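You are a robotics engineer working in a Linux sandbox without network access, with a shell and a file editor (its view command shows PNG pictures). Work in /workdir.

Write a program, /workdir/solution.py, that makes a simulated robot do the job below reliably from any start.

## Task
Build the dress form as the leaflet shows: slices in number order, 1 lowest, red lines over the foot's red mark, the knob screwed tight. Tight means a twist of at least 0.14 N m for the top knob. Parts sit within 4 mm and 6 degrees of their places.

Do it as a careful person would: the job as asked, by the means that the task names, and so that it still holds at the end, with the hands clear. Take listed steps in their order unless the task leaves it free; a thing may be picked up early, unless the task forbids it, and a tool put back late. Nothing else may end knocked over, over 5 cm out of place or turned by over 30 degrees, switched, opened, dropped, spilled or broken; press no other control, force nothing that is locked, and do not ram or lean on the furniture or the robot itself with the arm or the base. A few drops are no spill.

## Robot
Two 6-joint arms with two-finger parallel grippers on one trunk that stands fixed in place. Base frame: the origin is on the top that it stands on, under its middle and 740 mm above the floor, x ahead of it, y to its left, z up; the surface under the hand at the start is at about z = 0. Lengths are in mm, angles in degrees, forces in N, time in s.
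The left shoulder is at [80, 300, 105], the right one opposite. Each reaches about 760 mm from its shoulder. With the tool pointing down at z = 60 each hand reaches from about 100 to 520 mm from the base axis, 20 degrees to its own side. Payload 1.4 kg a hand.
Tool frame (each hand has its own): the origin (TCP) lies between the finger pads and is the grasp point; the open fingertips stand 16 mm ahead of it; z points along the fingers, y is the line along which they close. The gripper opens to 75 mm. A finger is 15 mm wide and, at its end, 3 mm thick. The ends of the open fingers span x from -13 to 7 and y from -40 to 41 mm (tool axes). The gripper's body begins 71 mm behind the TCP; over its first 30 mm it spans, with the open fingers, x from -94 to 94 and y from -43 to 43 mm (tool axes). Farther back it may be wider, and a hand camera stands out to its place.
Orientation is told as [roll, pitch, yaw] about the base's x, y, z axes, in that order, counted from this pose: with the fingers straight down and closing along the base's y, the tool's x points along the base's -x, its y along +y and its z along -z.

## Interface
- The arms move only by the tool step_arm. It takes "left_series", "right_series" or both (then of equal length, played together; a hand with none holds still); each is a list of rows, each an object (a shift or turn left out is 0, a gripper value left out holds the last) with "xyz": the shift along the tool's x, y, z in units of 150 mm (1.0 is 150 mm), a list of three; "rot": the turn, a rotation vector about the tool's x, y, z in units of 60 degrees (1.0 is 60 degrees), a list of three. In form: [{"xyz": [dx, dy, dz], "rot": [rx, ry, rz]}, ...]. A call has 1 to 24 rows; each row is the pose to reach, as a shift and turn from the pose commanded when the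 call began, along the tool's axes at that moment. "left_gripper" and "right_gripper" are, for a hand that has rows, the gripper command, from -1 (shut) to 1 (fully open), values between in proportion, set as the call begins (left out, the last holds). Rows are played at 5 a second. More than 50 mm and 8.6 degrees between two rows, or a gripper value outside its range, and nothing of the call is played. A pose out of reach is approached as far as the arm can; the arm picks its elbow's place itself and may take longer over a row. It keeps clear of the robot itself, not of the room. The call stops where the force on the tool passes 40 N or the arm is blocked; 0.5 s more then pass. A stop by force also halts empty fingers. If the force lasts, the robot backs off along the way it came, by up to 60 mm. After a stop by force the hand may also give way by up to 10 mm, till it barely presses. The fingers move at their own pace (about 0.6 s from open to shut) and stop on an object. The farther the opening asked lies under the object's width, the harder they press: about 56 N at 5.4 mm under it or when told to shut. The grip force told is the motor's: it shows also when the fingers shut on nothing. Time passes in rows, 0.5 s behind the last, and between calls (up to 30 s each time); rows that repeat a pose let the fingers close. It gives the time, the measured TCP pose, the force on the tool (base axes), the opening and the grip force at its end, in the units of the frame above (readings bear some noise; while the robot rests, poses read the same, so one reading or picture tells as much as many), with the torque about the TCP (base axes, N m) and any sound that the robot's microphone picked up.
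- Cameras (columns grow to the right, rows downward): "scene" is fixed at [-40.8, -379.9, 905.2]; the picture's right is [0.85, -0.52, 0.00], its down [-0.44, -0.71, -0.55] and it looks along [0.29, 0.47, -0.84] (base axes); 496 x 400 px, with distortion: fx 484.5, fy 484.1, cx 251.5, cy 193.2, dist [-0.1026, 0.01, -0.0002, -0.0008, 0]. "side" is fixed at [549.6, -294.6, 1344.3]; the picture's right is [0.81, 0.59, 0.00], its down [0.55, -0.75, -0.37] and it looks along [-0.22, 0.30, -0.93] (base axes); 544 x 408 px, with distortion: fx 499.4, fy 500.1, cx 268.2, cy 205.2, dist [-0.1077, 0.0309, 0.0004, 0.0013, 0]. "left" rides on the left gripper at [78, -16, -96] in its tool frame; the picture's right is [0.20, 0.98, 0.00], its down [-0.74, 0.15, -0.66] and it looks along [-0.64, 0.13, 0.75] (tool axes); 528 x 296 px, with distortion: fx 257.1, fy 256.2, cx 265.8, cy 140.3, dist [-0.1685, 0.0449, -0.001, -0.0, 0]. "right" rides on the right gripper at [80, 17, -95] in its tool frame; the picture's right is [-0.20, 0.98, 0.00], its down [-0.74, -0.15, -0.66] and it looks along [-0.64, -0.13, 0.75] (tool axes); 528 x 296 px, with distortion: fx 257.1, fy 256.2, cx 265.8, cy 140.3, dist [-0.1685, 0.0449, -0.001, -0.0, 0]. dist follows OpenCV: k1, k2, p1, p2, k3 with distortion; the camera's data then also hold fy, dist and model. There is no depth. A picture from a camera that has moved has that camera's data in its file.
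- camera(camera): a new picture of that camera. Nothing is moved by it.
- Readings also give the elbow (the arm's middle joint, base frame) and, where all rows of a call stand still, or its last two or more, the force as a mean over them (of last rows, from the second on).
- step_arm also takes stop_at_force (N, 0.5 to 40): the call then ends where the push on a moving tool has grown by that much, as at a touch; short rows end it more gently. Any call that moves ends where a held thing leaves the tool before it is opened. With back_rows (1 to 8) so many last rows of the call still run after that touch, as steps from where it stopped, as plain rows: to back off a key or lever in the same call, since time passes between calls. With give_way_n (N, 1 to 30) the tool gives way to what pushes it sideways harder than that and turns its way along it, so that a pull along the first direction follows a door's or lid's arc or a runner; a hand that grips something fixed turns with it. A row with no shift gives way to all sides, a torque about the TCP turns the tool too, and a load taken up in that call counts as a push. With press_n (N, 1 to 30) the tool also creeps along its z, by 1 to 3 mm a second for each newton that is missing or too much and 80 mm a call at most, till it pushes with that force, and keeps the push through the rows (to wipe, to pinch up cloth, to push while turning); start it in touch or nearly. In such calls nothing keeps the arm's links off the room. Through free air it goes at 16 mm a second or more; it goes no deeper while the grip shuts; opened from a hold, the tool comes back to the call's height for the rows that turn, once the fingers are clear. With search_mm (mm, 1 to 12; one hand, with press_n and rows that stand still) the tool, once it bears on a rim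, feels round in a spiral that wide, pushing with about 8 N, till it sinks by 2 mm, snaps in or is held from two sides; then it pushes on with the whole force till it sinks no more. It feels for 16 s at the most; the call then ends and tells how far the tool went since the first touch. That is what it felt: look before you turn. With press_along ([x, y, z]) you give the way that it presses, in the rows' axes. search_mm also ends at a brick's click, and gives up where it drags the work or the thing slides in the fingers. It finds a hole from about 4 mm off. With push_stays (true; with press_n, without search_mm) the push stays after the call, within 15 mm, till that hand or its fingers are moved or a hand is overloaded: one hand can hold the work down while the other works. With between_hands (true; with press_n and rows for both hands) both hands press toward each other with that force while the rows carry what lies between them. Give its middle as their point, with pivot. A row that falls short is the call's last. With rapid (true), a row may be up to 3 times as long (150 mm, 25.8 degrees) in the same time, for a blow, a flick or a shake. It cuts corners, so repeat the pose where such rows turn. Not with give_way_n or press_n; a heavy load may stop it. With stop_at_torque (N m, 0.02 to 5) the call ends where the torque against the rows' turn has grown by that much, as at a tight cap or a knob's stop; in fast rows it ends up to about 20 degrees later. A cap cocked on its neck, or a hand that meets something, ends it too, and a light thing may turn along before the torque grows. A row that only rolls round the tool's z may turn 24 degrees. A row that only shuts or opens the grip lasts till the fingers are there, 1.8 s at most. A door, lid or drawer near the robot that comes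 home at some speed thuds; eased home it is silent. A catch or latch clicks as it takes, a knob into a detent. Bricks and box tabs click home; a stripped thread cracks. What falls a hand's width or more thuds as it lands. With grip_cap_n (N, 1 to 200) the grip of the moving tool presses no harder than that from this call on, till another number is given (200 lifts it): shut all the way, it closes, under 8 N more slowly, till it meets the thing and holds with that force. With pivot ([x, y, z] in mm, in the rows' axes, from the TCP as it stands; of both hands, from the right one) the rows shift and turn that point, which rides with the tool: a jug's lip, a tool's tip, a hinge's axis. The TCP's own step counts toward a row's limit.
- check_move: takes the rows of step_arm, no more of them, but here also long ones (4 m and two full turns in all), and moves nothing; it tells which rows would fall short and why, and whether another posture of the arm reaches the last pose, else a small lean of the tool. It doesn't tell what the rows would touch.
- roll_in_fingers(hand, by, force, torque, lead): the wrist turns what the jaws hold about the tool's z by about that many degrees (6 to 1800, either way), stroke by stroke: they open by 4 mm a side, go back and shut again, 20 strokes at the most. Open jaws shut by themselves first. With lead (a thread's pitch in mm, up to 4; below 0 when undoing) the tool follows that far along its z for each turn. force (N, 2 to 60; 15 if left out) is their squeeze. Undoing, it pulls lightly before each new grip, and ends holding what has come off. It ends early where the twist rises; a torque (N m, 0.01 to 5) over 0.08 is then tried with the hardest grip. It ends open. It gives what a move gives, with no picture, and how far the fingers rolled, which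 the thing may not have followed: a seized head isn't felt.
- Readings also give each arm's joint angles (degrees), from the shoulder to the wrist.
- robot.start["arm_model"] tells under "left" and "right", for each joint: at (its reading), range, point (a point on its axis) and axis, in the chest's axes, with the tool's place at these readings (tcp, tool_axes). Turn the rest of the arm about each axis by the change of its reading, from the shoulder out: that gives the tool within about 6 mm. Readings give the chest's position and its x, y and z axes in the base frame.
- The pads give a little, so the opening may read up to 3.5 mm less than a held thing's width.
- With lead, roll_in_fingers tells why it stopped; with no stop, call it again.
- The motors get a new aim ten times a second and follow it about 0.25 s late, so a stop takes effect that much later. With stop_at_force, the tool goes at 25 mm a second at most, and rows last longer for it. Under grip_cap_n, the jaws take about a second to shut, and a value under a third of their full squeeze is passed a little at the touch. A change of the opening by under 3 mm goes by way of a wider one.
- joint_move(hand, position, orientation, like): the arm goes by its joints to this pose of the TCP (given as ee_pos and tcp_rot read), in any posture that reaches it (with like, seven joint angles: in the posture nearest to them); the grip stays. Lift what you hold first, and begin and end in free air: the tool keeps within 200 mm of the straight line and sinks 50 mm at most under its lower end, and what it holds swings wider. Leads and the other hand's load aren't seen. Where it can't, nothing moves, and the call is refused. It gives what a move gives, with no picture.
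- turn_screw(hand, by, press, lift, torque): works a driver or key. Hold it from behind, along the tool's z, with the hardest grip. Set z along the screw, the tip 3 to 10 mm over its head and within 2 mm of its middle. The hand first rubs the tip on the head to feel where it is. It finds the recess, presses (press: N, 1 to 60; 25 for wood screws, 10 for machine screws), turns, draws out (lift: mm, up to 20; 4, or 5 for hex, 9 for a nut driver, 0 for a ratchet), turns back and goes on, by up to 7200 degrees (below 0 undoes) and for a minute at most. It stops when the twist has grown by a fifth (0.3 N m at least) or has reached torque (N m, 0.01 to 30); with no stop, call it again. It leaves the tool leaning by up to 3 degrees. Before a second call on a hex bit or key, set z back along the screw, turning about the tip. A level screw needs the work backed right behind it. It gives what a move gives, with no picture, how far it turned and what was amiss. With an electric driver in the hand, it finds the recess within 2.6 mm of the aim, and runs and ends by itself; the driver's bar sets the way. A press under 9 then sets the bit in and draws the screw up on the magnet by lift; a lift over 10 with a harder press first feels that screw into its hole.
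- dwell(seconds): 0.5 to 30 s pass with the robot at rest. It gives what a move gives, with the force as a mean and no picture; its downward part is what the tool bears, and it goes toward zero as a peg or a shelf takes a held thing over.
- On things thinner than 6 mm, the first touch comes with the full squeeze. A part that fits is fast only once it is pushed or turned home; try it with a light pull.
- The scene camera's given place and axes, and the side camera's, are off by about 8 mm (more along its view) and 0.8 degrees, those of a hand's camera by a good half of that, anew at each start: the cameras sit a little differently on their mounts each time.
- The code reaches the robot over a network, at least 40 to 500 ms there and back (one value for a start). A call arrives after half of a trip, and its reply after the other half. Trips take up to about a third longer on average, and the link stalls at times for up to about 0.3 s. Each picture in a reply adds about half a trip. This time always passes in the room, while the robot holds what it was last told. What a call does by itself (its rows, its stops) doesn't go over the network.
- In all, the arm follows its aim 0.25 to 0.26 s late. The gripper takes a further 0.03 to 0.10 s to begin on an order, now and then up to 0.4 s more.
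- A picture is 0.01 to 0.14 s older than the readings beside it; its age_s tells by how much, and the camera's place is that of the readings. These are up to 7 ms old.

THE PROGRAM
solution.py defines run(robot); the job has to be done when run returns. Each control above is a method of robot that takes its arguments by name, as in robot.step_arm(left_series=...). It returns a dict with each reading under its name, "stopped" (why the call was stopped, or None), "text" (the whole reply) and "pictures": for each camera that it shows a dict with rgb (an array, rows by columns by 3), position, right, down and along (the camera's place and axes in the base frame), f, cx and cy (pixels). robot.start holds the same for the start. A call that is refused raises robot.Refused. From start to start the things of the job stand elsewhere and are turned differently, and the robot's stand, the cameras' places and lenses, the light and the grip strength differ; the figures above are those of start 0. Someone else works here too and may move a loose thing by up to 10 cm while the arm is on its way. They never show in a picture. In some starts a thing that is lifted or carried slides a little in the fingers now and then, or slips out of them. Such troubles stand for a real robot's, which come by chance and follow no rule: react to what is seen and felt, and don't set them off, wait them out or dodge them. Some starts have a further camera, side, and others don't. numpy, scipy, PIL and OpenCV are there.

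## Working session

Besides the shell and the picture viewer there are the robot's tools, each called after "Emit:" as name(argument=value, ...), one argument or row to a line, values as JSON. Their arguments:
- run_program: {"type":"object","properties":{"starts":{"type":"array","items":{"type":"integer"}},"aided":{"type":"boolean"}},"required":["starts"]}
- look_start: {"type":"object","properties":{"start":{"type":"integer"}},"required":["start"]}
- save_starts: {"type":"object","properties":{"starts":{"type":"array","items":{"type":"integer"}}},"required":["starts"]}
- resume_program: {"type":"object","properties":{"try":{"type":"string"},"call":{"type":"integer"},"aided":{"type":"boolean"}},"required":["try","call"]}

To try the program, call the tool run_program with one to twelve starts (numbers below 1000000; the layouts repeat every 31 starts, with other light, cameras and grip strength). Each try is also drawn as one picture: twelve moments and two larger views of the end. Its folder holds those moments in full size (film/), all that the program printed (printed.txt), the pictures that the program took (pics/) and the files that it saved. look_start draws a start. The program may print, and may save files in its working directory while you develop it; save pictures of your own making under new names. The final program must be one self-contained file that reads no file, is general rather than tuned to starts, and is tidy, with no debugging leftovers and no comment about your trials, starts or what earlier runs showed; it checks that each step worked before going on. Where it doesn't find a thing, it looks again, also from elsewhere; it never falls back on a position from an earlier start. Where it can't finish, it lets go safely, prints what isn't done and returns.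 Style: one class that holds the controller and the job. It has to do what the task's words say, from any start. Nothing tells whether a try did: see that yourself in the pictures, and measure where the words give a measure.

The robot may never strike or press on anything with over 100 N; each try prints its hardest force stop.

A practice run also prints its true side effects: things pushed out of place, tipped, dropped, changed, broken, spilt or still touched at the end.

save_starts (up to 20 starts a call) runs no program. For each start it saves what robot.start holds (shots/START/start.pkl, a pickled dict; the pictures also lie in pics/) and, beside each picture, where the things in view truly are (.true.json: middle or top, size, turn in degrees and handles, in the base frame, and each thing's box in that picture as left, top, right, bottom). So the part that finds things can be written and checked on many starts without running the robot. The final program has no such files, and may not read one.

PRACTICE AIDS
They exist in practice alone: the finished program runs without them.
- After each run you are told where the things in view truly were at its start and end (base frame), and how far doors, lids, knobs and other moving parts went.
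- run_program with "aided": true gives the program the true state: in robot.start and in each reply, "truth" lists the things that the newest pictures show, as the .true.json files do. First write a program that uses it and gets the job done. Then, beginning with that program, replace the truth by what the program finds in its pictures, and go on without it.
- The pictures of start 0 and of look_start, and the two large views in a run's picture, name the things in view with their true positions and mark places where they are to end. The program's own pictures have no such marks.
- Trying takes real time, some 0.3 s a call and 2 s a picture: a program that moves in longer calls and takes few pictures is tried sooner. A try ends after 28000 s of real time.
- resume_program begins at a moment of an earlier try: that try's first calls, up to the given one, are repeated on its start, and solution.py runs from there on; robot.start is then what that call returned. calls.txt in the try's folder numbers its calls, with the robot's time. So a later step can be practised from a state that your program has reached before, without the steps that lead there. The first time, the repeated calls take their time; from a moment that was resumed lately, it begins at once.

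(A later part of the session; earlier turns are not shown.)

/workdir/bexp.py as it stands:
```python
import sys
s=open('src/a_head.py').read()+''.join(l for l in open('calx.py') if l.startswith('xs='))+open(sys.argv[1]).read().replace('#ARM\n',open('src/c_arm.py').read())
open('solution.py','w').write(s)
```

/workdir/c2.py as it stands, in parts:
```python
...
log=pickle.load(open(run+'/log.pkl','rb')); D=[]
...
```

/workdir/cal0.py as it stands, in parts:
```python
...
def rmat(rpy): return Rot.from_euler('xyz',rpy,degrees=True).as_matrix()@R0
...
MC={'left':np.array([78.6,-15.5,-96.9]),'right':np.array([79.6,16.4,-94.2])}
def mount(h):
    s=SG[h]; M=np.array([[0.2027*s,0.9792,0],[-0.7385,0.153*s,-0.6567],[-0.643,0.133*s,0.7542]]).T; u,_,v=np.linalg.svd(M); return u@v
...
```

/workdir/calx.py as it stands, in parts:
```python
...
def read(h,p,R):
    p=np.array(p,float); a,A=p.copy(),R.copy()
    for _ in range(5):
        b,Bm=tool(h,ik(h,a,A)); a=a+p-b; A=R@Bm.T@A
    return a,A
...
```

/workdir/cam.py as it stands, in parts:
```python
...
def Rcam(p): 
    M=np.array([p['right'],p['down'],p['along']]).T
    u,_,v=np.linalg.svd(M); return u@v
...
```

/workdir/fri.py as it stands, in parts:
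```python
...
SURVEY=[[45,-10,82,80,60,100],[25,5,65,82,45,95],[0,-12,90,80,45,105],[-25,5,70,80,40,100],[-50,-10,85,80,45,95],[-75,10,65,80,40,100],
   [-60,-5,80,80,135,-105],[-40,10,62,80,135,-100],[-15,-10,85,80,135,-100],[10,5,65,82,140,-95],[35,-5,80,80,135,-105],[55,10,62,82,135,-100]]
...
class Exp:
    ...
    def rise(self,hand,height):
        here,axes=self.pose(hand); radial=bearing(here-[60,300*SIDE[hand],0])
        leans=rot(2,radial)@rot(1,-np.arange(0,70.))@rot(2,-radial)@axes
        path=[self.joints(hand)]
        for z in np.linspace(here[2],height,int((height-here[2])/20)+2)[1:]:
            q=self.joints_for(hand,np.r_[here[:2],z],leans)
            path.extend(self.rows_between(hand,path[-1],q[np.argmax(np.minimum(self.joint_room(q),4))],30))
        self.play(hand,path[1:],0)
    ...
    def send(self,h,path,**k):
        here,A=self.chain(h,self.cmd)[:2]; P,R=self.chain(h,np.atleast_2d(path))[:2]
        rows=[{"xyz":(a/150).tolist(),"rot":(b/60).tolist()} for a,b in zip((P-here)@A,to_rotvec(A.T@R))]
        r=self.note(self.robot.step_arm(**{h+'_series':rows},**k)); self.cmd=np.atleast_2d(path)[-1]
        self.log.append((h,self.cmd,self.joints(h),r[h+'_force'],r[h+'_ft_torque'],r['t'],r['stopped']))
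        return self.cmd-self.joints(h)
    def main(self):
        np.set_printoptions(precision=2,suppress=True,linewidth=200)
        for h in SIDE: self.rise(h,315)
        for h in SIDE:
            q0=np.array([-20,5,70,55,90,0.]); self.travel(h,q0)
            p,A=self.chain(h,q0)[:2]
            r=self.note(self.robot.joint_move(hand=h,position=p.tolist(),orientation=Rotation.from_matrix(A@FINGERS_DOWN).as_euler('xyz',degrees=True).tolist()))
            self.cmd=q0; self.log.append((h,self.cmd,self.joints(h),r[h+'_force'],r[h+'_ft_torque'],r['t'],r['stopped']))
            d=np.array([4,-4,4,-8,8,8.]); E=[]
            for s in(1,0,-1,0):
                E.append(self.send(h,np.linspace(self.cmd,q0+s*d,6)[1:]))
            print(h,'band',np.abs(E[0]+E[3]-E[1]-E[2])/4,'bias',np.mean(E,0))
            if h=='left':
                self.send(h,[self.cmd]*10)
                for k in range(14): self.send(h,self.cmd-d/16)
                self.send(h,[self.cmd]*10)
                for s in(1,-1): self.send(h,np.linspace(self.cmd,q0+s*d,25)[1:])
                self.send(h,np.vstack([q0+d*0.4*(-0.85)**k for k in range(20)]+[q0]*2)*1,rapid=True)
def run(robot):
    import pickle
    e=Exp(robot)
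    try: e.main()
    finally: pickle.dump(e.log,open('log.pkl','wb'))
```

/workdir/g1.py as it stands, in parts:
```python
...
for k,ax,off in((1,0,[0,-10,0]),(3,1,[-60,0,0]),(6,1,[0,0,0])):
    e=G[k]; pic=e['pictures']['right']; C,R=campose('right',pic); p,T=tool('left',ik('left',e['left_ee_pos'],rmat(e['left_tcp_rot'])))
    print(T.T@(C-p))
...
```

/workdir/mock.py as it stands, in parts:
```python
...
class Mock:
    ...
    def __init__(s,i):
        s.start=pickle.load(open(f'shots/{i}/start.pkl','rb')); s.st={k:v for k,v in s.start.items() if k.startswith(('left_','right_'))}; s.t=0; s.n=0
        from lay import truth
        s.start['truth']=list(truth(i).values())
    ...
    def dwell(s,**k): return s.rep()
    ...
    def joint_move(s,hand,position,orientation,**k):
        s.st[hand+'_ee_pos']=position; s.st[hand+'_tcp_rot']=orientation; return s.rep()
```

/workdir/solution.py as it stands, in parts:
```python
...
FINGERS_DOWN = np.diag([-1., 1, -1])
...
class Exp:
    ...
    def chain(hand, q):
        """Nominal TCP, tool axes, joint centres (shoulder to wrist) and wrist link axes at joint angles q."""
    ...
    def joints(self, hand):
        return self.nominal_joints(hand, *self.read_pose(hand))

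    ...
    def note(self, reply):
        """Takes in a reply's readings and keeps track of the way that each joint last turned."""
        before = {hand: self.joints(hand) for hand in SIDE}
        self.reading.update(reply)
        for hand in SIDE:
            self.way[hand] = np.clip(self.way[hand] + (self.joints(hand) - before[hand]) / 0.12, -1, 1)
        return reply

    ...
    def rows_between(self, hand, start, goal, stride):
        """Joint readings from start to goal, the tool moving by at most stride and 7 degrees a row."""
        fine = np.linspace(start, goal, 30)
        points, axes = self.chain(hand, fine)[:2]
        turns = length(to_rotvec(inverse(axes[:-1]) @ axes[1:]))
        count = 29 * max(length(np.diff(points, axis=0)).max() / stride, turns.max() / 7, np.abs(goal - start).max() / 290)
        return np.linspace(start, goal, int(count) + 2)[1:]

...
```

Emit:
run_program(
  starts=[12,43,1,2,3,6,7],
  aided=true,
)

```text
start 12: the program ran to its end; ended at 63 s after 33 calls; force stops 0; side effects: none; picture: runs/012_start12/film.png
truly, at the start (base frame, mm): dress form foot middle [119.0, 153.0, 125.0], turned -162.0 degrees; turned stem middle [350.0, 252.0, 16.0], turned 133.0 degrees; hem plate middle [483.0, 495.0, 5.0], turned 11.0 degrees; number one slice middle [283.0, 58.0, 9.0], turned -3.0 degrees; number two slice middle [175.0, 329.0, 9.0], turned -82.0 degrees; number three slice middle [359.0, 531.0, 9.0], turned 139.0 degrees; number four slice middle [173.0, 424.0, 9.0], turned -174.0 degrees; number five slice middle [370.0, 402.0, 9.0], turned -114.0 degrees; number six slice middle [131.0, -41.0, 9.0], turned 30.0 degrees; number seven slice middle [361.0, -31.0, 9.0], turned 171.0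 degrees; number eight slice middle [415.0, 64.0, 9.0], turned 80.0 degrees; number nine slice middle [430.0, 193.0, 9.0], turned -107.0 degrees; pale neck middle [255.0, 279.0, 9.0], turned -39.0 degrees; brass collar middle [448.0, -49.0, 5.0], turned -7.0 degrees; top knob middle [272.0, 221.0, 14.0], turned -150.0 degrees; peg rail middle [330.0, -262.0, 22.0], turned 0.0 degrees
truly, at the end (base frame, mm): dress form foot middle [119.0, 153.0, 125.0], turned -162.0 degrees; turned stem middle [350.0, 252.0, 16.0], turned 133.0 degrees; hem plate middle [483.0, 495.0, 5.0], turned 11.0 degrees; number one slice middle [283.0, 58.0, 9.0], turned -3.0 degrees; number two slice middle [175.0, 329.0, 9.0], turned -82.0 degrees; number three slice middle [359.0, 531.0, 9.0], turned 139.0 degrees; number four slice middle [173.0, 424.0, 9.0], turned -174.0 degrees; number five slice middle [370.0, 402.0, 9.0], turned -114.0 degrees; number six slice middle [131.0, -41.0, 9.0], turned 30.0 degrees; number seven slice middle [361.0, -31.0, 9.0], turned 171.0 degrees; number eight slice middle [415.0, 64.0, 9.0], turned 80.0 degrees; number nine slice middle [430.0, 193.0, 9.0], turned -107.0 degrees; pale neck middle [255.0, 279.0, 9.0], turned -39.0 degrees; brass collar middle [448.0, -49.0, 5.0], turned -7.0 degrees; top knob middle [272.0, 221.0, 14.0], turned -150.0 degrees; leaflet middle [634.0, -440.0, 133.0], turned -90.0 degrees
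left band [0.14 0.29 0.18 0.19 0.26 0.16] bias [-0.07  0.01  0.01  0.01 -0.08 -0.02]
right band [0.21 0.3  0.22 0.32 0.25 0.23] bias [-0.02 -0.06 -0.03  0.03  0.05  0.04]

start 43: the program ran to its end; ended at 59 s after 33 calls; force stops 0; side effects: none; picture: runs/012_start43/film.png
truly, at the start (base frame, mm): dress form foot middle [119.0, 153.0, 125.0], turned -162.0 degrees; turned stem middle [350.0, 252.0, 16.0], turned 133.0 degrees; hem plate middle [483.0, 495.0, 5.0], turned 11.0 degrees; number one slice middle [283.0, 58.0, 9.0], turned -3.0 degrees; number two slice middle [175.0, 329.0, 9.0], turned -82.0 degrees; number three slice middle [359.0, 531.0, 9.0], turned 139.0 degrees; number four slice middle [173.0, 424.0, 9.0], turned -174.0 degrees; number five slice middle [370.0, 402.0, 9.0], turned -114.0 degrees; number six slice middle [131.0, -41.0, 9.0], turned 30.0 degrees; number seven slice middle [361.0, -31.0, 9.0], turned 171.0 degrees; number eight slice middle [415.0, 64.0, 9.0], turned 80.0 degrees; number nine slice middle [430.0, 193.0, 9.0], turned -107.0 degrees; pale neck middle [255.0, 279.0, 9.0], turned -39.0 degrees; brass collar middle [448.0, -49.0, 5.0], turned -7.0 degrees; top knob middle [272.0, 221.0, 14.0], turned -150.0 degrees; peg rail middle [330.0, -262.0, 22.0], turned 0.0 degrees
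truly, at the end (base frame, mm): dress form foot middle [119.0, 153.0, 125.0], turned -162.0 degrees; turned stem middle [350.0, 252.0, 16.0], turned 133.0 degrees; hem plate middle [483.0, 495.0, 5.0], turned 11.0 degrees; number one slice middle [283.0, 58.0, 9.0], turned -3.0 degrees; number two slice middle [175.0, 329.0, 9.0], turned -82.0 degrees; number three slice middle [359.0, 531.0, 9.0], turned 139.0 degrees; number four slice middle [173.0, 424.0, 9.0], turned -174.0 degrees; number five slice middle [370.0, 402.0, 9.0], turned -114.0 degrees; number six slice middle [131.0, -41.0, 9.0], turned 30.0 degrees; number seven slice middle [361.0, -31.0, 9.0], turned 171.0 degrees; number eight slice middle [415.0, 64.0, 9.0], turned 80.0 degrees; number nine slice middle [430.0, 193.0, 9.0], turned -107.0 degrees; pale neck middle [255.0, 279.0, 9.0], turned -39.0 degrees; brass collar middle [448.0, -49.0, 5.0], turned -7.0 degrees; top knob middle [272.0, 221.0, 14.0], turned -150.0 degrees; leaflet middle [634.0, -440.0, 133.0], turned -90.0 degrees
left band [0.07 0.26 0.14 0.27 0.21 0.09] bias [ 0.11 -0.02 -0.02 -0.    0.18 -0.1 ]
right band [0.19 0.33 0.29 0.27 0.15 0.17] bias [-0.01 -0.03 -0.06  0.03 -0.08 -0.  ]

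start 1: the program ran to its end; ended at 61 s after 33 calls; force stops 0; side effects: none; picture: runs/012_start1/film.png
truly, at the start (base frame, mm): dress form foot middle [247.0, 40.0, 125.0], turned 11.0 degrees; turned stem middle [494.0, 291.0, 16.0], turned 127.0 degrees; hem plate middle [486.0, 224.0, 5.0], turned 176.0 degrees; number one slice middle [293.0, -78.0, 9.0], turned -15.0 degrees; number two slice middle [368.0, 246.0, 9.0], turned -178.0 degrees; number three slice middle [245.0, 165.0, 9.0], turned -161.0 degrees; number four slice middle [232.0, 278.0, 9.0], turned 175.0 degrees; number five slice middle [152.0, -240.0, 9.0], turned -167.0 degrees; number six slice middle [471.0, -192.0, 9.0], turned -52.0 degrees; number seven slice middle [121.0, -41.0, 9.0], turned -84.0 degrees; number eight slice middle [364.0, 174.0, 9.0], turned -179.0 degrees; number nine slice middle [406.0, 77.0, 9.0], turned 104.0 degrees; pale neck middle [418.0, -105.0, 9.0], turned -33.0 degrees; brass collar middle [566.0, -242.0, 5.0], turned 34.0 degrees; top knob middle [477.0, 125.0, 14.0], turned 22.0 degrees; peg rail middle [330.0, -326.0, 22.0], turned 0.0 degrees
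truly, at the end (base frame, mm): dress form foot middle [247.0, 40.0, 125.0], turned 11.0 degrees; turned stem middle [494.0, 291.0, 16.0], turned 127.0 degrees; hem plate middle [486.0, 224.0, 5.0], turned 176.0 degrees; number one slice middle [293.0, -78.0, 9.0], turned -15.0 degrees; number two slice middle [368.0, 246.0, 9.0], turned -178.0 degrees; number three slice middle [245.0, 165.0, 9.0], turned -161.0 degrees; number four slice middle [232.0, 278.0, 9.0], turned 175.0 degrees; number five slice middle [152.0, -240.0, 9.0], turned -167.0 degrees; number six slice middle [471.0, -192.0, 9.0], turned -52.0 degrees; number seven slice middle [121.0, -41.0, 9.0], turned -84.0 degrees; number eight slice middle [364.0, 174.0, 9.0], turned -179.0 degrees; number nine slice middle [406.0, 77.0, 9.0], turned 104.0 degrees; pale neck middle [418.0, -105.0, 9.0], turned -33.0 degrees; brass collar middle [566.0, -242.0, 5.0], turned 34.0 degrees; top knob middle [477.0, 125.0, 14.0], turned 22.0 degrees; folded yellow t-shirt middle [316.0, 501.0, 30.0], turned -89.0 degrees
left band [0.17 0.23 0.   0.06 0.29 0.2 ] bias [-0.1  -0.06 -0.06  0.05 -0.07 -0.09]
right band [0.12 0.07 0.04 0.12 0.28 0.35] bias [ 0.03  0.01 -0.09  0.08  0.1  -0.04]

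start 2: the program ran to its end; ended at 67 s after 33 calls; force stops 0; side effects: none; picture: runs/012_start2/film.png
truly, at the start (base frame, mm): dress form foot middle [306.0, 42.0, 125.0], turned -86.0 degrees; turned stem middle [209.0, -56.0, 16.0], turned 96.0 degrees; hem plate middle [407.0, 298.0, 5.0], turned -71.0 degrees; number one slice middle [354.0, -91.0, 9.0], turned 10.0 degrees; number two slice middle [422.0, 81.0, 9.0], turned 93.0 degrees; number three slice middle [149.0, 64.0, 9.0], turned -104.0 degrees; number four slice middle [240.0, 242.0, 9.0], turned 176.0 degrees; number five slice middle [202.0, -128.0, 9.0], turned -171.0 degrees; number six slice middle [448.0, -133.0, 9.0], turned -93.0 degrees; number seven slice middle [197.0, -247.0, 9.0], turned -14.0 degrees; number eight slice middle [349.0, 207.0, 9.0], turned 179.0 degrees; number nine slice middle [240.0, 163.0, 9.0], turned -23.0 degrees; pale neck middle [443.0, -236.0, 9.0], turned 103.0 degrees; brass collar middle [504.0, -59.0, 5.0], turned -14.0 degrees; top knob middle [570.0, -235.0, 14.0], turned -64.0 degrees; peg rail middle [330.0, -326.0, 22.0], turned 0.0 degrees
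truly, at the end (base frame, mm): dress form foot middle [306.0, 42.0, 125.0], turned -86.0 degrees; turned stem middle [209.0, -56.0, 16.0], turned 96.0 degrees; hem plate middle [407.0, 298.0, 5.0], turned -71.0 degrees; number one slice middle [354.0, -91.0, 9.0], turned 10.0 degrees; number two slice middle [422.0, 81.0, 9.0], turned 93.0 degrees; number three slice middle [149.0, 64.0, 9.0], turned -104.0 degrees; number four slice middle [240.0, 242.0, 9.0], turned 176.0 degrees; number five slice middle [202.0, -128.0, 9.0], turned -171.0 degrees; number six slice middle [448.0, -133.0, 9.0], turned -93.0 degrees; number seven slice middle [197.0, -247.0, 9.0], turned -14.0 degrees; number eight slice middle [349.0, 207.0, 9.0], turned 179.0 degrees; number nine slice middle [240.0, 163.0, 9.0], turned -23.0 degrees; pale neck middle [443.0, -236.0, 9.0], turned 103.0 degrees; brass collar middle [504.0, -59.0, 5.0], turned -14.0 degrees; top knob middle [570.0, -235.0, 14.0], turned -64.0 degrees; folded yellow t-shirt middle [316.0, 501.0, 30.0], turned -89.0 degrees
left band [0.16 0.21 0.12 0.24 0.32 0.2 ] bias [ 0.08  0.02 -0.21  0.23  0.2  -0.01]
right band [0.23 0.29 0.17 0.23 0.24 0.34] bias [-0.02  0.05 -0.08  0.02 -0.03  0.  ]

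start 3: the program ran to its end; ended at 67 s after 33 calls; force stops 0; side effects: none; picture: runs/012_start3/film.png
truly, at the start (base frame, mm): dress form foot middle [300.0, 168.0, 125.0], turned -88.0 degrees; turned stem middle [426.0, 113.0, 16.0], turned -177.0 degrees; hem plate middle [481.0, 372.0, 5.0], turned -169.0 degrees; number one slice middle [178.0, 14.0, 9.0], turned 19.0 degrees; number two slice middle [365.0, 385.0, 9.0], turned 149.0 degrees; number three slice middle [191.0, 238.0, 9.0], turned -109.0 degrees; number four slice middle [202.0, 369.0, 9.0], turned -168.0 degrees; number five slice middle [288.0, -58.0, 9.0], turned 103.0 degrees; number six slice middle [536.0, -117.0, 9.0], turned -129.0 degrees; number seven slice middle [301.0, 44.0, 9.0], turned -125.0 degrees; number eight slice middle [395.0, 279.0, 9.0], turned -23.0 degrees; number nine slice middle [389.0, 29.0, 9.0], turned 81.0 degrees; pale neck middle [145.0, 127.0, 9.0], turned -73.0 degrees; brass collar middle [496.0, 233.0, 5.0], turned -154.0 degrees; top knob middle [74.0, 59.0, 14.0], turned -126.0 degrees; peg rail middle [330.0, -294.0, 22.0], turned 0.0 degrees
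truly, at the end (base frame, mm): dress form foot middle [300.0, 168.0, 125.0], turned -88.0 degrees; turned stem middle [426.0, 113.0, 16.0], turned -177.0 degrees; hem plate middle [481.0, 372.0, 5.0], turned -169.0 degrees; number one slice middle [178.0, 14.0, 9.0], turned 19.0 degrees; number two slice middle [365.0, 385.0, 9.0], turned 149.0 degrees; number three slice middle [191.0, 238.0, 9.0], turned -109.0 degrees; number four slice middle [202.0, 369.0, 9.0], turned -168.0 degrees; number five slice middle [288.0, -58.0, 9.0], turned 103.0 degrees; number six slice middle [536.0, -117.0, 9.0], turned -129.0 degrees; number seven slice middle [301.0, 44.0, 9.0], turned -125.0 degrees; number eight slice middle [395.0, 279.0, 9.0], turned -23.0 degrees; number nine slice middle [389.0, 29.0, 9.0], turned 81.0 degrees; pale neck middle [145.0, 127.0, 9.0], turned -73.0 degrees; brass collar middle [496.0, 233.0, 5.0], turned -154.0 degrees; top knob middle [74.0, 59.0, 14.0], turned -126.0 degrees; leaflet middle [634.0, -540.0, 133.0], turned -90.0 degrees
left band [0.13 0.21 0.15 0.23 0.24 0.12] bias [-0.01 -0.04 -0.01 -0.12  0.01 -0.04]
right band [0.11 0.21 0.06 0.26 0.24 0.25] bias [ 0.02  0.02 -0.08  0.07  0.01 -0.02]

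start 6: the program ran to its end; ended at 69 s after 33 calls; force stops 0; side effects: none; picture: runs/012_start6/film.png
truly, at the start (base frame, mm): dress form foot middle [462.0, -62.0, 125.0], turned 4.0 degrees; turned stem middle [582.0, 305.0, 16.0], turned -155.0 degrees; hem plate middle [313.0, 72.0, 5.0], turned 0.0 degrees; number one slice middle [430.0, -232.0, 9.0], turned 10.0 degrees; number two slice middle [384.0, 253.0, 9.0], turned -169.0 degrees; number three slice middle [178.0, 143.0, 9.0], turned 87.0 degrees; number four slice middle [175.0, 246.0, 9.0], turned -175.0 degrees; number five slice middle [133.0, 47.0, 9.0], turned 105.0 degrees; number six slice middle [111.0, -148.0, 9.0], turned 8.0 degrees; number seven slice middle [322.0, -70.0, 9.0], turned -132.0 degrees; number eight slice middle [380.0, 171.0, 9.0], turned -180.0 degrees; number nine slice middle [472.0, 114.0, 9.0], turned 82.0 degrees; pale neck middle [287.0, -228.0, 9.0], turned 65.0 degrees; brass collar middle [220.0, 51.0, 5.0], turned -44.0 degrees; top knob middle [222.0, -248.0, 14.0], turned 73.0 degrees; peg rail middle [330.0, -326.0, 22.0], turned 0.0 degrees
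truly, at the end (base frame, mm): dress form foot middle [462.0, -62.0, 125.0], turned 4.0 degrees; turned stem middle [582.0, 305.0, 16.0], turned -155.0 degrees; hem plate middle [313.0, 72.0, 5.0], turned 0.0 degrees; number one slice middle [430.0, -232.0, 9.0], turned 10.0 degrees; number two slice middle [384.0, 253.0, 9.0], turned -169.0 degrees; number three slice middle [178.0, 143.0, 9.0], turned 87.0 degrees; number four slice middle [175.0, 246.0, 9.0], turned -175.0 degrees; number five slice middle [133.0, 47.0, 9.0], turned 105.0 degrees; number six slice middle [111.0, -148.0, 9.0], turned 8.0 degrees; number seven slice middle [322.0, -70.0, 9.0], turned -132.0 degrees; number eight slice middle [380.0, 171.0, 9.0], turned -180.0 degrees; number nine slice middle [472.0, 114.0, 9.0], turned 82.0 degrees; pale neck middle [287.0, -228.0, 9.0], turned 65.0 degrees; brass collar middle [220.0, 51.0, 5.0], turned -44.0 degrees; top knob middle [222.0, -248.0, 14.0], turned 73.0 degrees; folded yellow t-shirt middle [316.0, 501.0, 30.0], turned -89.0 degrees
left band [0.02 0.23 0.17 0.3  0.16 0.25] bias [ 0.06  0.06 -0.1   0.06  0.13  0.02]
right band [0.13 0.17 0.09 0.05 0.24 0.24] bias [-0.09 -0.18  0.21 -0.19  0.02  0.01]

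start 7: the program ran to its end; ended at 65 s after 33 calls; force stops 0; side effects: none; picture: runs/012_start7/film.png
truly, at the start (base frame, mm): dress form foot middle [344.0, 62.0, 125.0], turned 6.0 degrees; turned stem middle [421.0, 167.0, 16.0], turned 111.0 degrees; hem plate middle [489.0, 324.0, 5.0], turned -53.0 degrees; number one slice middle [314.0, -124.0, 9.0], turned -172.0 degrees; number two slice middle [378.0, 304.0, 9.0], turned -105.0 degrees; number three slice middle [191.0, 169.0, 9.0], turned -169.0 degrees; number four slice middle [231.0, 254.0, 9.0], turned -171.0 degrees; number five slice middle [133.0, -24.0, 9.0], turned -119.0 degrees; number six slice middle [472.0, 76.0, 9.0], turned -99.0 degrees; number seven slice middle [170.0, 78.0, 9.0], turned -154.0 degrees; number eight slice middle [343.0, 187.0, 9.0], turned 98.0 degrees; number nine slice middle [474.0, -22.0, 9.0], turned -3.0 degrees; pale neck middle [378.0, -250.0, 9.0], turned -80.0 degrees; brass collar middle [400.0, -114.0, 5.0], turned -82.0 degrees; top knob middle [227.0, -123.0, 14.0], turned -84.0 degrees; peg rail middle [330.0, -326.0, 22.0], turned 0.0 degrees
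truly, at the end (base frame, mm): dress form foot middle [344.0, 62.0, 125.0], turned 6.0 degrees; turned stem middle [421.0, 167.0, 16.0], turned 111.0 degrees; hem plate middle [489.0, 324.0, 5.0], turned -53.0 degrees; number one slice middle [314.0, -124.0, 9.0], turned -172.0 degrees; number two slice middle [378.0, 304.0, 9.0], turned -105.0 degrees; number three slice middle [191.0, 169.0, 9.0], turned -169.0 degrees; number four slice middle [231.0, 254.0, 9.0], turned -171.0 degrees; number five slice middle [133.0, -24.0, 9.0], turned -119.0 degrees; number six slice middle [472.0, 76.0, 9.0], turned -99.0 degrees; number seven slice middle [170.0, 78.0, 9.0], turned -154.0 degrees; number eight slice middle [343.0, 187.0, 9.0], turned 98.0 degrees; number nine slice middle [474.0, -22.0, 9.0], turned -3.0 degrees; pale neck middle [378.0, -250.0, 9.0], turned -80.0 degrees; brass collar middle [400.0, -114.0, 5.0], turned -82.0 degrees; top knob middle [227.0, -123.0, 14.0], turned -84.0 degrees; folded yellow t-shirt middle [316.0, 501.0, 30.0], turned -89.0 degrees
left band [0.19 0.18 0.08 0.25 0.29 0.14] bias [-0.05 -0.17  0.13 -0.06  0.05 -0.1 ]
right band [0.2  0.22 0.11 0.11 0.32 0.26] bias [ 0.05  0.   -0.13  0.22  0.12 -0.09]
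```

View /workdir/runs/011_start12/film.png

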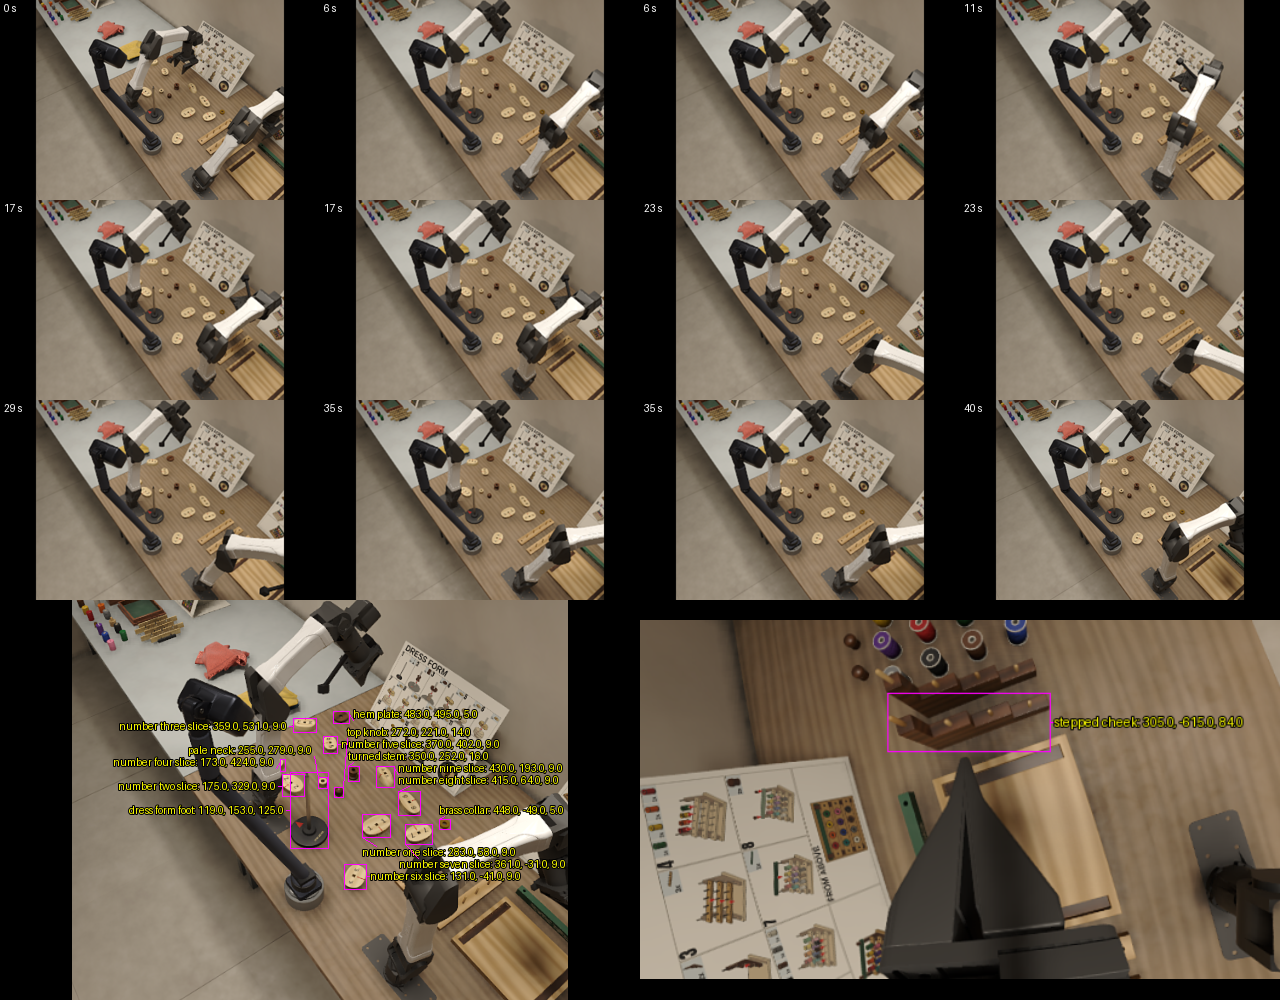

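```bash
cd /workdir; cat runs/011_start12/calls.txt | tr '\n' ';'; echo; head -30 runs/011_start8/calls.txt | tr '\n' ';'; python3 - <<'E'
import pickle,numpy as np
np.set_printoptions(precision=2,suppress=True,linewidth=200)
L=pickle.load(open(f'runs/012_start12/log.pkl','rb'))
for h,c,q,F,T,t,s in L: print(h,c-q,q,F,T,t,s)
E
```

```text
1 3.0 s step_arm;2 5.8 s step_arm;3 9.4 s step_arm;4 9.6 s camera;5 11.4 s step_arm;6 11.8 s camera;7 13.1 s step_arm;8 14.2 s step_arm;9 15.6 s step_arm;10 16.8 s step_arm;11 17.0 s camera;12 18.9 s step_arm;13 19.1 s camera;14 20.8 s step_arm;15 21.0 s camera;16 23.0 s step_arm;17 23.3 s camera;18 29.0 s step_arm;19 32.8 s step_arm;20 33.1 s camera;21 34.7 s step_arm;22 35.0 s camera;23 36.3 s step_arm;24 37.2 s step_arm;25 38.2 s step_arm;26 39.4 s step_arm;
1 2.8 s step_arm;2 5.4 s step_arm;3 8.6 s step_arm;4 8.7 s camera;5 10.1 s step_arm;6 10.2 s camera;7 11.9 s step_arm;8 11.9 s camera;9 13.6 s step_arm;10 13.7 s camera;11 15.1 s step_arm;12 15.2 s camera;13 17.0 s step_arm;14 17.1 s camera;15 22.7 s step_arm;16 26.4 s step_arm;17 26.4 s camera;18 28.1 s step_arm;19 28.2 s camera;20 29.6 s step_arm;21 29.7 s camera;22 31.4 s step_arm;23 31.4 s camera;24 33.1 s step_arm;25 33.2 s camera;26 34.6 s step_arm;27 34.7 s camera;28 40.4 s step_arm;29 42.6 s step_arm;30 47.4 s step_arm;left [ 0.07  0.24  0.36 -0.3  -0.02 -0.02] [-20.07   4.76  69.64  55.3   90.02   0.02] [-0.1, 0.1, -0.1] [-0.01, 0.01, 0.01] 10.8 None
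left [ 0.13 -0.32  0.24 -0.24  0.18  0.14] [-16.13   1.32  73.76  47.24  97.82   7.86] [1.1, 0.3, 0.5] [-0.03, 0.03, -0.01] 12.5 None
left [-0.17  0.41 -0.44  0.53 -0.31 -0.17] [-19.83   4.59  70.44  54.47  90.31   0.17] [-1.1, -0.1, -0.7] [-0.02, 0.01, 0.04] 14.3 None
left [-0.24  0.17  0.11 -0.14 -0.36 -0.19] [-23.76   8.83  65.89  63.14  82.36  -7.81] [-0.7, 0.0, -1.9] [0.0, 0.01, 0.02] 16.1 None
left [ 0.01 -0.24  0.15 -0.11  0.16  0.14] [-20.01   5.24  69.85  55.11  89.84  -0.14] [1.5, 0.6, 1.6] [-0.01, 0.03, 0.0] 17.8 None
left [ 0.07 -0.33  0.26 -0.24  0.3   0.17] [-20.07   5.33  69.74  55.24  89.7   -0.17] [0.4, 0.9, -0.2] [-0.03, 0.01, 0.0] 20.6 None
left [-0.07 -0.02 -0.12  0.35 -0.11 -0.25] [-20.18   5.27  69.87  55.15  89.61  -0.25] [1.8, 0.4, 1.8] [-0.01, 0.0, -0.01] 21.5 None
left [ 0.12  0.07  0.08 -0.16  0.12  0.06] [-20.62   5.43  69.42  56.16  88.88  -1.06] [-1.1, -0.6, -0.7] [-0.03, 0.03, 0.05] 22.6 None
left [-0.1  -0.13  0.23 -0.21 -0.14  0.06] [-20.65   5.88  69.02  56.71  88.64  -1.56] [-1.2, -0.9, -1.1] [0.02, 0.01, 0.03] 23.5 None
left [-0.05  0.22 -0.26  0.32 -0.02 -0.24] [-20.95   5.78  69.26  56.68  88.02  -1.76] [-0.7, -1.6, 0.3] [0.0, -0.01, 0.05] 24.5 None
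left [-0.11  0.16 -0.08  0.07 -0.23 -0.25] [-21.14   6.09  68.83  57.43  87.73  -2.25] [-1.3, -1.1, -0.9] [0.04, 0.04, 0.0] 25.4 None
left [-0.21  0.22 -0.18  0.12 -0.48 -0.29] [-21.29   6.28  68.68  57.88  87.48  -2.71] [-1.6, -1.2, -1.5] [0.01, -0.01, -0.01] 26.4 None
left [-0.28  0.3  -0.18  0.3  -0.38 -0.59] [-21.47   6.45  68.43  58.2   86.88  -2.91] [0.9, -0.3, 0.1] [0.0, 0.0, -0.05] 27.3 None
left [-0.31  0.01  0.16 -0.16 -0.49 -0.33] [-21.69   6.99  67.84  59.16  86.49  -3.67] [-0.9, -0.3, -1.2] [0.0, -0.01, 0.0] 28.2 None
left [-0.12  0.31 -0.23  0.27 -0.16 -0.3 ] [-22.13   6.94  67.98  59.23  85.66  -4.2 ] [1.0, 0.0, 1.3] [0.02, 0.05, 0.01] 29.2 None
left [-0.17  0.23 -0.08  0.07 -0.38 -0.33] [-22.33   7.27  67.58  59.93  85.38  -4.67] [1.2, 0.0, 2.6] [0.02, 0.01, 0.05] 30.1 None
left [-0.13  0.13 -0.03 -0.03 -0.38 -0.22] [-22.62   7.62  67.28  60.53  84.88  -5.28] [-1.2, -1.2, -1.9] [-0.02, -0.01, -0.02] 31.1 None
left [-0.16  0.36 -0.27  0.42 -0.26 -0.49] [-22.84   7.64  67.27  60.58  84.26  -5.51] [-0.7, -0.5, -1.3] [0.01, -0.03, 0.04] 32.0 None
left [-0.3   0.21 -0.01 -0.02 -0.5  -0.26] [-22.95   8.04  66.76  61.52  84.    -6.24] [0.4, 0.3, 1.2] [-0.02, 0.05, -0.03] 33.0 None
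left [-0.18  0.25 -0.24  0.29 -0.39 -0.45] [-23.32   8.25  66.74  61.71  83.39  -6.55] [0.3, 0.3, 0.5] [-0.01, 0.0, -0.02] 33.9 None
left [-0.19  0.15 -0.08  0.13 -0.4  -0.45] [-23.31   8.35  66.58  61.87  83.4   -6.55] [0.3, 0.3, 0.2] [-0.01, -0.02, -0.03] 36.6 None
left [ 0.07 -0.28  0.15 -0.42  0.1   0.28] [-16.07   1.28  73.85  47.42  97.9    7.72] [0.3, -0.9, -0.2] [-0.01, 0.0, -0.02] 42.2 None
left [-0.11  0.05  0.    0.06 -0.15  0.05] [-23.89   8.95  66.    62.94  82.15  -8.05] [-3.4, -2.4, -3.2] [0.0, -0.06, 0.01] 47.8 None
left [-0.06  0.01  0.12 -0.13 -0.05 -0.04] [-19.94   4.99  69.88  55.13  90.05   0.04] [0.9, -0.3, -0.5] [-0.01, 0.01, -0.01] 53.0 None
right [ 0.23  0.16 -0.08 -0.18  0.18  0.15] [-20.23   4.84  70.08  55.18  89.82  -0.15] [-1.7, 0.6, -1.7] [-0.05, 0.07, -0.01] 55.5 None
right [ 0.24 -0.18 -0.03 -0.09  0.36  0.25] [-16.24   1.18  74.03  47.09  97.64   7.75] [2.3, -0.2, 2.8] [0.03, 0.02, 0.0] 57.2 None
right [-0.38  0.25 -0.25  0.3  -0.42 -0.43] [-19.62   4.75  70.25  54.7   90.42   0.43] [-0.1, 1.1, 0.3] [-0.04, -0.05, -0.03] 59.0 None
right [-0.07  0.24 -0.24  0.4   0.02  0.05] [-23.93   8.76  66.24  62.6   81.98  -8.05] [0.8, -0.3, 3.1] [0.0, 0.0, -0.06] 60.8 None
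right [ 0.14 -0.54  0.42 -0.49  0.23  0.29] [-20.14   5.54  69.58  55.49  89.77  -0.29] [0.3, -0.1, 0.3] [0.04, 0.03, 0.0] 62.5 None
```

```bash
cd /workdir; python3 - <<'E'
import pickle,numpy as np
from cal0 import *
np.set_printoptions(precision=1,suppress=True,linewidth=200)
L=pickle.load(open(f'runs/011_start12/log.pkl','rb'))
for t,e in L:
    h='right'; p=e['pictures'][h]; RR=Rcam(p)@mount(h).T; q=ik(h,p['position']-RR@MC[h],RR)
    print(q,ik(h,e[h+'_ee_pos'],rmat(e[h+'_tcp_rot'])),np.array(e[h+'_joint angles'])[[0,1,3,4,5,6]],p['age_s'],e[h+'_grip_width'],e['left_force'],e['left_ft_torque'])
s=pickle.load(open('shots/12/start.pkl','rb')); print({k:v for k,v in s.items() if k.startswith('right')})
print(s['arm_model']['right'])
E
ls runs/011_start12 runs/011_start12/pics | head -40
```

```text
[ 46.   -9.4  79.   78.5  57.7 102.8] [ 46.6  -9.1  78.8  78.1  58.1 103.4] [ 46.6  -9.2  78.9  78.1  58.1 103.5] 0.113 0.0 [-0.3, -0.5, -0.5] [-0.03, 0.0, 0.01]
[24.2  4.1 67.6 78.  46.3 92.1] [24.7  4.1 67.6 77.6 46.5 92.7] [24.7  4.1 67.6 77.5 46.5 92.7] 0.123 0.0 [0.1, -0.2, 0.4] [0.01, 0.01, 0.01]
[ -1.  -12.2  89.4  84.   46.  103.2] [ -0.3 -12.2  89.5  83.3  46.2 104.1] [ -0.3 -12.2  89.4  83.2  46.2 104.2] 0.115 0.0 [-0.4, -1.2, -1.1] [0.0, 0.01, 0.04]
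[-26.1   4.8  71.4  84.6  41.7  97.7] [-25.6   4.6  71.5  83.9  41.7  98.5] [-25.6   4.7  71.4  84.   41.7  98.4] 0.091 0.0 [0.1, -0.3, -1.0] [-0.01, 0.02, 0.02]
[-50.2  -9.8  84.2  81.2  44.7  94.3] [-49.6 -10.   84.3  81.   45.   94.4] [-49.7  -9.9  84.2  81.1  44.9  94.3] 0.114 0.0 [-0.2, 0.2, -0.8] [-0.01, 0.03, 0.0]
[-75.6   9.6  66.3  79.5  40.5 100.1] [-75.1   9.5  66.3  79.   40.7 101. ] [-75.1   9.6  66.2  79.1  40.7 100.9] 0.114 0.0 [-0.7, -0.8, -0.4] [-0.01, 0.0, 0.0]
[ -59.4   -5.2   80.2   75.3  135.2 -104.3] [ -60.    -5.2   80.3   75.   135.  -105. ] [ -60.    -5.2   80.2   75.   134.9 -105. ] 0.118 0.0 [-0.2, -1.8, 0.5] [0.01, -0.03, -0.02]
[-39.1   9.7  63.5  76.4 134.2 -97.6] [-39.3   9.8  63.2  76.4 134.  -97.8] [-39.4   9.7  63.4  76.2 133.9 -97.9] 0.1 0.0 [-1.7, -0.2, 0.7] [-0.01, -0.02, 0.0]
{'right_ee_pos': [417.9, -296.1, 130.8], 'right_tcp_rot': [0.3, -5.5, 0.0], 'right_force': [1.1, 0.2, 0.3], 'right_ft_torque': [-0.03, 0.0, -0.01], 'right_grip_width': 75.0, 'right_gripper_force': 0.2, 'right_joint angles': [0.4, 24.2, 0.0, 73.2, 77.2, 89.8, 0.4], 'right_elbow': [188.3, -298.8, 345.9]}
{'at': [0.44, 24.16, 0.0, 73.19, 77.19, 89.75, 0.42], 'range': [[-148.0, 173.0], [-88.0, 118.0], [0.0, 0.0], [2.0, 175.0], [-88.0, 88.0], [2.0, 178.0], [-118.0, 118.0]], 'point': [[60.0, -300.0, -40.9], [80.0, -299.8, 0.0], [80.0, -299.8, 0.0], [188.1, -299.0, 240.9], [438.7, -297.1, 269.0], [485.1, -296.7, 199.1], [449.1, -296.9, 160.2]], 'axis': [[0.0, 0.0, 1.0], [-0.0077, 1.0, 0.0], [0.0, 0.0, 0.0], [-0.0077, 1.0, 0.0], [-0.0077, 1.0, 0.0], [-0.9954, -0.0076, -0.095], [0.095, 0.0051, -0.9955]], 'slides': [False, False, False, False, False, False, False], 'tcp': [417.7, -296.2, 25.7], 'tool_axes': [[-0.9955, -0.0004, -0.095], [-0.0009, 1.0, 0.005], [0.095, 0.0051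, -0.9955]]}
runs/011_start12:
calls.txt
film
film.png
log.pkl
pics
printed.txt
solution.py

runs/011_start12/pics:
000_left.json
000_left.png
000_right.json
000_right.png
000_scene.json
000_scene.png
000_side.json
000_side.png
005_right.json
005_right.png
008_right.json
008_right.png
014_right.json
014_right.png
016_right.json
016_right.png
018_right.json
018_right.png
021_right.json
021_right.png
025_right.json
025_right.png
028_right.json
028_right.png
```

```bash
cd /workdir; python3 - <<'E'
import pickle
print([ (i,pickle.load(open(f'shots/{i}/start.pkl','rb'))['left_tcp_rot'][1],pickle.load(open(f'shots/{i}/start.pkl','rb'))['right_tcp_rot'][1]) for i in range(31)])
s=open('fri.py').read()
a=s.index('    def main(self):'); b=s.index('def run(robot)')
new='''    def show(self,h,tag):
        r=self.reading; print(tag,self.cmd-self.joints(h),r[h+'_ee_pos'],r[h+'_tcp_rot'],r[h+'_force'],r[h+'_ft_torque'],[k[-30:] for k in r if 'reach' in k])
    def play(self,h,path,opening=None,**k):
        path=np.atleast_2d(path)
        for i in range(0,len(path),24): self.send(h,path[i:i+24])
        return True
    def main(self):
        np.set_printoptions(precision=1,suppress=True,linewidth=200)
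        h='right'; self.cmd=self.joints(h); self.show(h,'start')
        self.send(h,[self.cmd]*5); self.show(h,'zero')
        self.rise(h,315); self.show(h,'risen')
        for q in SURVEY[1:5]:
            self.play(h,self.rows_between(h,self.cmd,np.array(q,float),40)); self.show(h,'survey')
        self.note(self.robot.dwell(seconds=3)); self.show(h,'dwell')
        p,A=self.chain(h,self.cmd)[:2]
        r=self.note(self.robot.joint_move(hand=h,position=p.tolist(),orientation=Rotation.from_matrix(A@FINGERS_DOWN).as_euler('xyz',degrees=True).tolist())); self.show(h,'jm'); print(r['text'][:300])
        for q in SURVEY[3:0:-1]:
            self.play(h,self.rows_between(h,self.cmd,np.array(q,float),40)); self.show(h,'survey')
'''
open('fri2.py','w').write(s[:a]+new+s[b:])
E
python3 bexp.py fri2.py; python3 -c "
import solution,mock
m=mock.Mock(12);solution.run(m);print(m.n,m.t)
" | cut -c1-100 | tail -3
```

```text
[(0, 1.9, 1.5), (1, 0.8, 2.2), (2, 1.0, 2.2), (3, 1.3, 1.5), (4, -0.1, 1.6), (5, 1.1, 1.6), (6, 1.7, 1.7), (7, 1.1, 1.6), (8, 1.0, 1.7), (9, 1.1, 1.7), (10, -0.4, 1.7), (11, 1.0, 1.6), (12, 1.1, -5.5), (13, 0.1, 1.6), (14, 1.5, 1.7), (15, 1.1, 1.8), (16, 1.3, 1.7), (17, 1.1, 2.2), (18, 1.2, 1.6), (19, 1.1, 1.8), (20, 1.3, 1.8), (21, 1.4, 2.1), (22, 1.5, 1.8), (23, 1.4, 1.8), (24, 1.4, 1.6), (25, 1.4, 1.4), (26, 1.3, 1.6), (27, 1.9, 1.9), (28, 1.3, 1.7), (29, 1.2, 1.7), (30, 1.2, 1.7)]
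survey [ 0. -0.  0. -0.  0.  0.] [np.float64(323.3552657460365), np.float64(-152.3555834054195), np.
survey [-0.  0.  0. -0.  0.  0.] [np.float64(297.6408729476785), np.float64(-25.239549876376884), np
9 16.1
```

Emit:
run_program(
  starts=[12],
  aided=true,
)

```text
start 12: the program ran to its end; ended at 23 s after 11 calls; force stops 0; side effects: none; picture: runs/013_start12/film.png
truly, at the start (base frame, mm): dress form foot middle [119.0, 153.0, 125.0], turned -162.0 degrees; turned stem middle [350.0, 252.0, 16.0], turned 133.0 degrees; hem plate middle [483.0, 495.0, 5.0], turned 11.0 degrees; number one slice middle [283.0, 58.0, 9.0], turned -3.0 degrees; number two slice middle [175.0, 329.0, 9.0], turned -82.0 degrees; number three slice middle [359.0, 531.0, 9.0], turned 139.0 degrees; number four slice middle [173.0, 424.0, 9.0], turned -174.0 degrees; number five slice middle [370.0, 402.0, 9.0], turned -114.0 degrees; number six slice middle [131.0, -41.0, 9.0], turned 30.0 degrees; number seven slice middle [361.0, -31.0, 9.0], turned 171.0 degrees; number eight slice middle [415.0, 64.0, 9.0], turned 80.0 degrees; number nine slice middle [430.0, 193.0, 9.0], turned -107.0 degrees; pale neck middle [255.0, 279.0, 9.0], turned -39.0 degrees; brass collar middle [448.0, -49.0, 5.0], turned -7.0 degrees; top knob middle [272.0, 221.0, 14.0], turned -150.0 degrees; peg rail middle [330.0, -262.0, 22.0], turned 0.0 degrees
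truly, at the end (base frame, mm): dress form foot middle [119.0, 153.0, 125.0], turned -162.0 degrees; turned stem middle [350.0, 252.0, 16.0], turned 133.0 degrees; hem plate middle [483.0, 495.0, 5.0], turned 11.0 degrees; number one slice middle [283.0, 58.0, 9.0], turned -3.0 degrees; number two slice middle [175.0, 329.0, 9.0], turned -82.0 degrees; number three slice middle [359.0, 531.0, 9.0], turned 139.0 degrees; number four slice middle [173.0, 424.0, 9.0], turned -174.0 degrees; number five slice middle [370.0, 402.0, 9.0], turned -114.0 degrees; number six slice middle [131.0, -41.0, 9.0], turned 30.0 degrees; number seven slice middle [361.0, -31.0, 9.0], turned 171.0 degrees; number eight slice middle [415.0, 64.0, 9.0], turned 80.0 degrees; number nine slice middle [430.0, 193.0, 9.0], turned -107.0 degrees; pale neck middle [255.0, 279.0, 9.0], turned -39.0 degrees; brass collar middle [448.0, -49.0, 5.0], turned -7.0 degrees; top knob middle [272.0, 221.0, 14.0], turned -150.0 degrees; leaflet middle [637.0, 220.0, 133.0], turned -89.0 degrees
start [0. 0. 0. 0. 0. 0.] [417.9, -296.1, 130.8] [0.3, -5.5, 0.0] [1.1, 0.2, 0.3] [-0.03, 0.0, -0.01] []
zero [-0.  -0.   0.   0.   0.   0.1] [418.0, -295.9, 130.7] [0.3, -5.5, 0.1] [-1.3, -0.5, 0.5] [0.01, 0.0, 0.03] []
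risen [-0.2 -0.3  0.7  4.4 -0.3 -0.1] [436.3, -295.3, 325.4] [0.5, -40.3, 0.0] [-2.4, 0.4, -4.1] [0.0, -0.31, -0.02] []
survey [ 0.2 -0.4  0.3  5.  -0.2 -0.1] [311.5, -20.2, 373.8] [39.2, 39.6, -41.8] [1.3, 1.5, 0.4] [0.13, -0.29, -0.06] []
survey [-0.4 -0.5  0.7 -1.5  0.1  0.4] [320.7, -150.5, 326.9] [14.8, 46.9, -89.1] [0.6, -0.4, 0.6] [0.03, 0.0, 0.04] []
survey [-0.1  0.2  0.1 -0.4 -0.2  0.6] [425.7, -298.5, 359.7] [27.4, 48.8, -99.9] [-2.4, 1.8, -3.6] [-0.06, -0.01, -0.03] []
survey [-0.1 -0.2  0.8 -0.8  0.2  1.3] [344.4, -406.5, 344.8] [30.5, 42.1, -121.2] [0.3, -1.6, 1.0] [0.05, 0.01, 0.07] []
dwell [-0.2 -0.1  0.6 -0.7  0.2  0.6] [344.8, -406.6, 344.5] [30.0, 42.4, -121.9] [0.8, -1.1, 1.4] [0.01, -0.03, 0.02] []
jm [-0.2 -0.1  0.6 -0.6  0.2  0.6] [344.8, -406.6, 344.4] [30.0, 42.4, -121.9] [0.5, -1.0, 1.2] [0.02, -0.02, 0.04] []
t: 18.1
left_ee_pos: [397.7, 297.0, 105.8]
left_tcp_rot: [-0.2, 1.1, 0.0]
left_force: [-0.4, 0.6, -0.5]
left_ft_torque: [-0.05, -0.04, 0.01]
left_grip_width: 75.0
left_gripper_force: 0.2
left_joint angles: [0.4, 25.6, 0.0, 77.6, 77.9, 89.8, 0.4]
left_elbow: [194.1, 299.0, 343.1]
right_ee_pos: [344.8
survey [-0.   0.2 -1.4  1.7 -0.4 -1.3] [431.3, -302.3, 354.1] [26.2, 49.3, -102.1] [0.1, -0.3, -0.8] [0.02, -0.05, -0.01] []
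survey [ 0.2 -0.3  0.3  0.1  0.  -0.6] [325.8, -153.5, 327.8] [15.8, 47.1, -89.7] [1.7, -1.1, 2.2] [0.04, 0.02, 0.02] []
survey [ 0.2  0.1 -0.3  5.  -0.3 -0.2] [309.7, -21.7, 374.4] [39.2, 39.6, -42.0] [2.2, 1.8, 1.3] [0.05, -0.21, -0.06] []
```

```bash
cd /workdir; python3 - <<'E'
s=open('fri2.py').read()
a=s.index('    def main(self):'); b=s.index('def run(robot)')
new='''    def main(self):
        np.set_printoptions(precision=1,suppress=True,linewidth=200)
        h='right'; self.cmd=self.joints(h)
        self.rise(h,315)
        for q in ([0,-5,70,60,90,0],[25,5,65,60,45,95]):
            q=np.array(q,float); out=''
            for a in (60,66,72,75,78,81,84,86,84,81,78,75,72,66):
                q[3]=a; self.play(h,self.rows_between(h,self.cmd,q,40)); out+=' %d:%.1f(%.2f)'%(a,self.joints(h)[3],self.reading[h+'_ft_torque'][1])
            print(out)
'''
open('fri3.py','w').write(s[:a]+new+s[b:])
E
python3 bexp.py fri3.py
```

```text
(no output)
```

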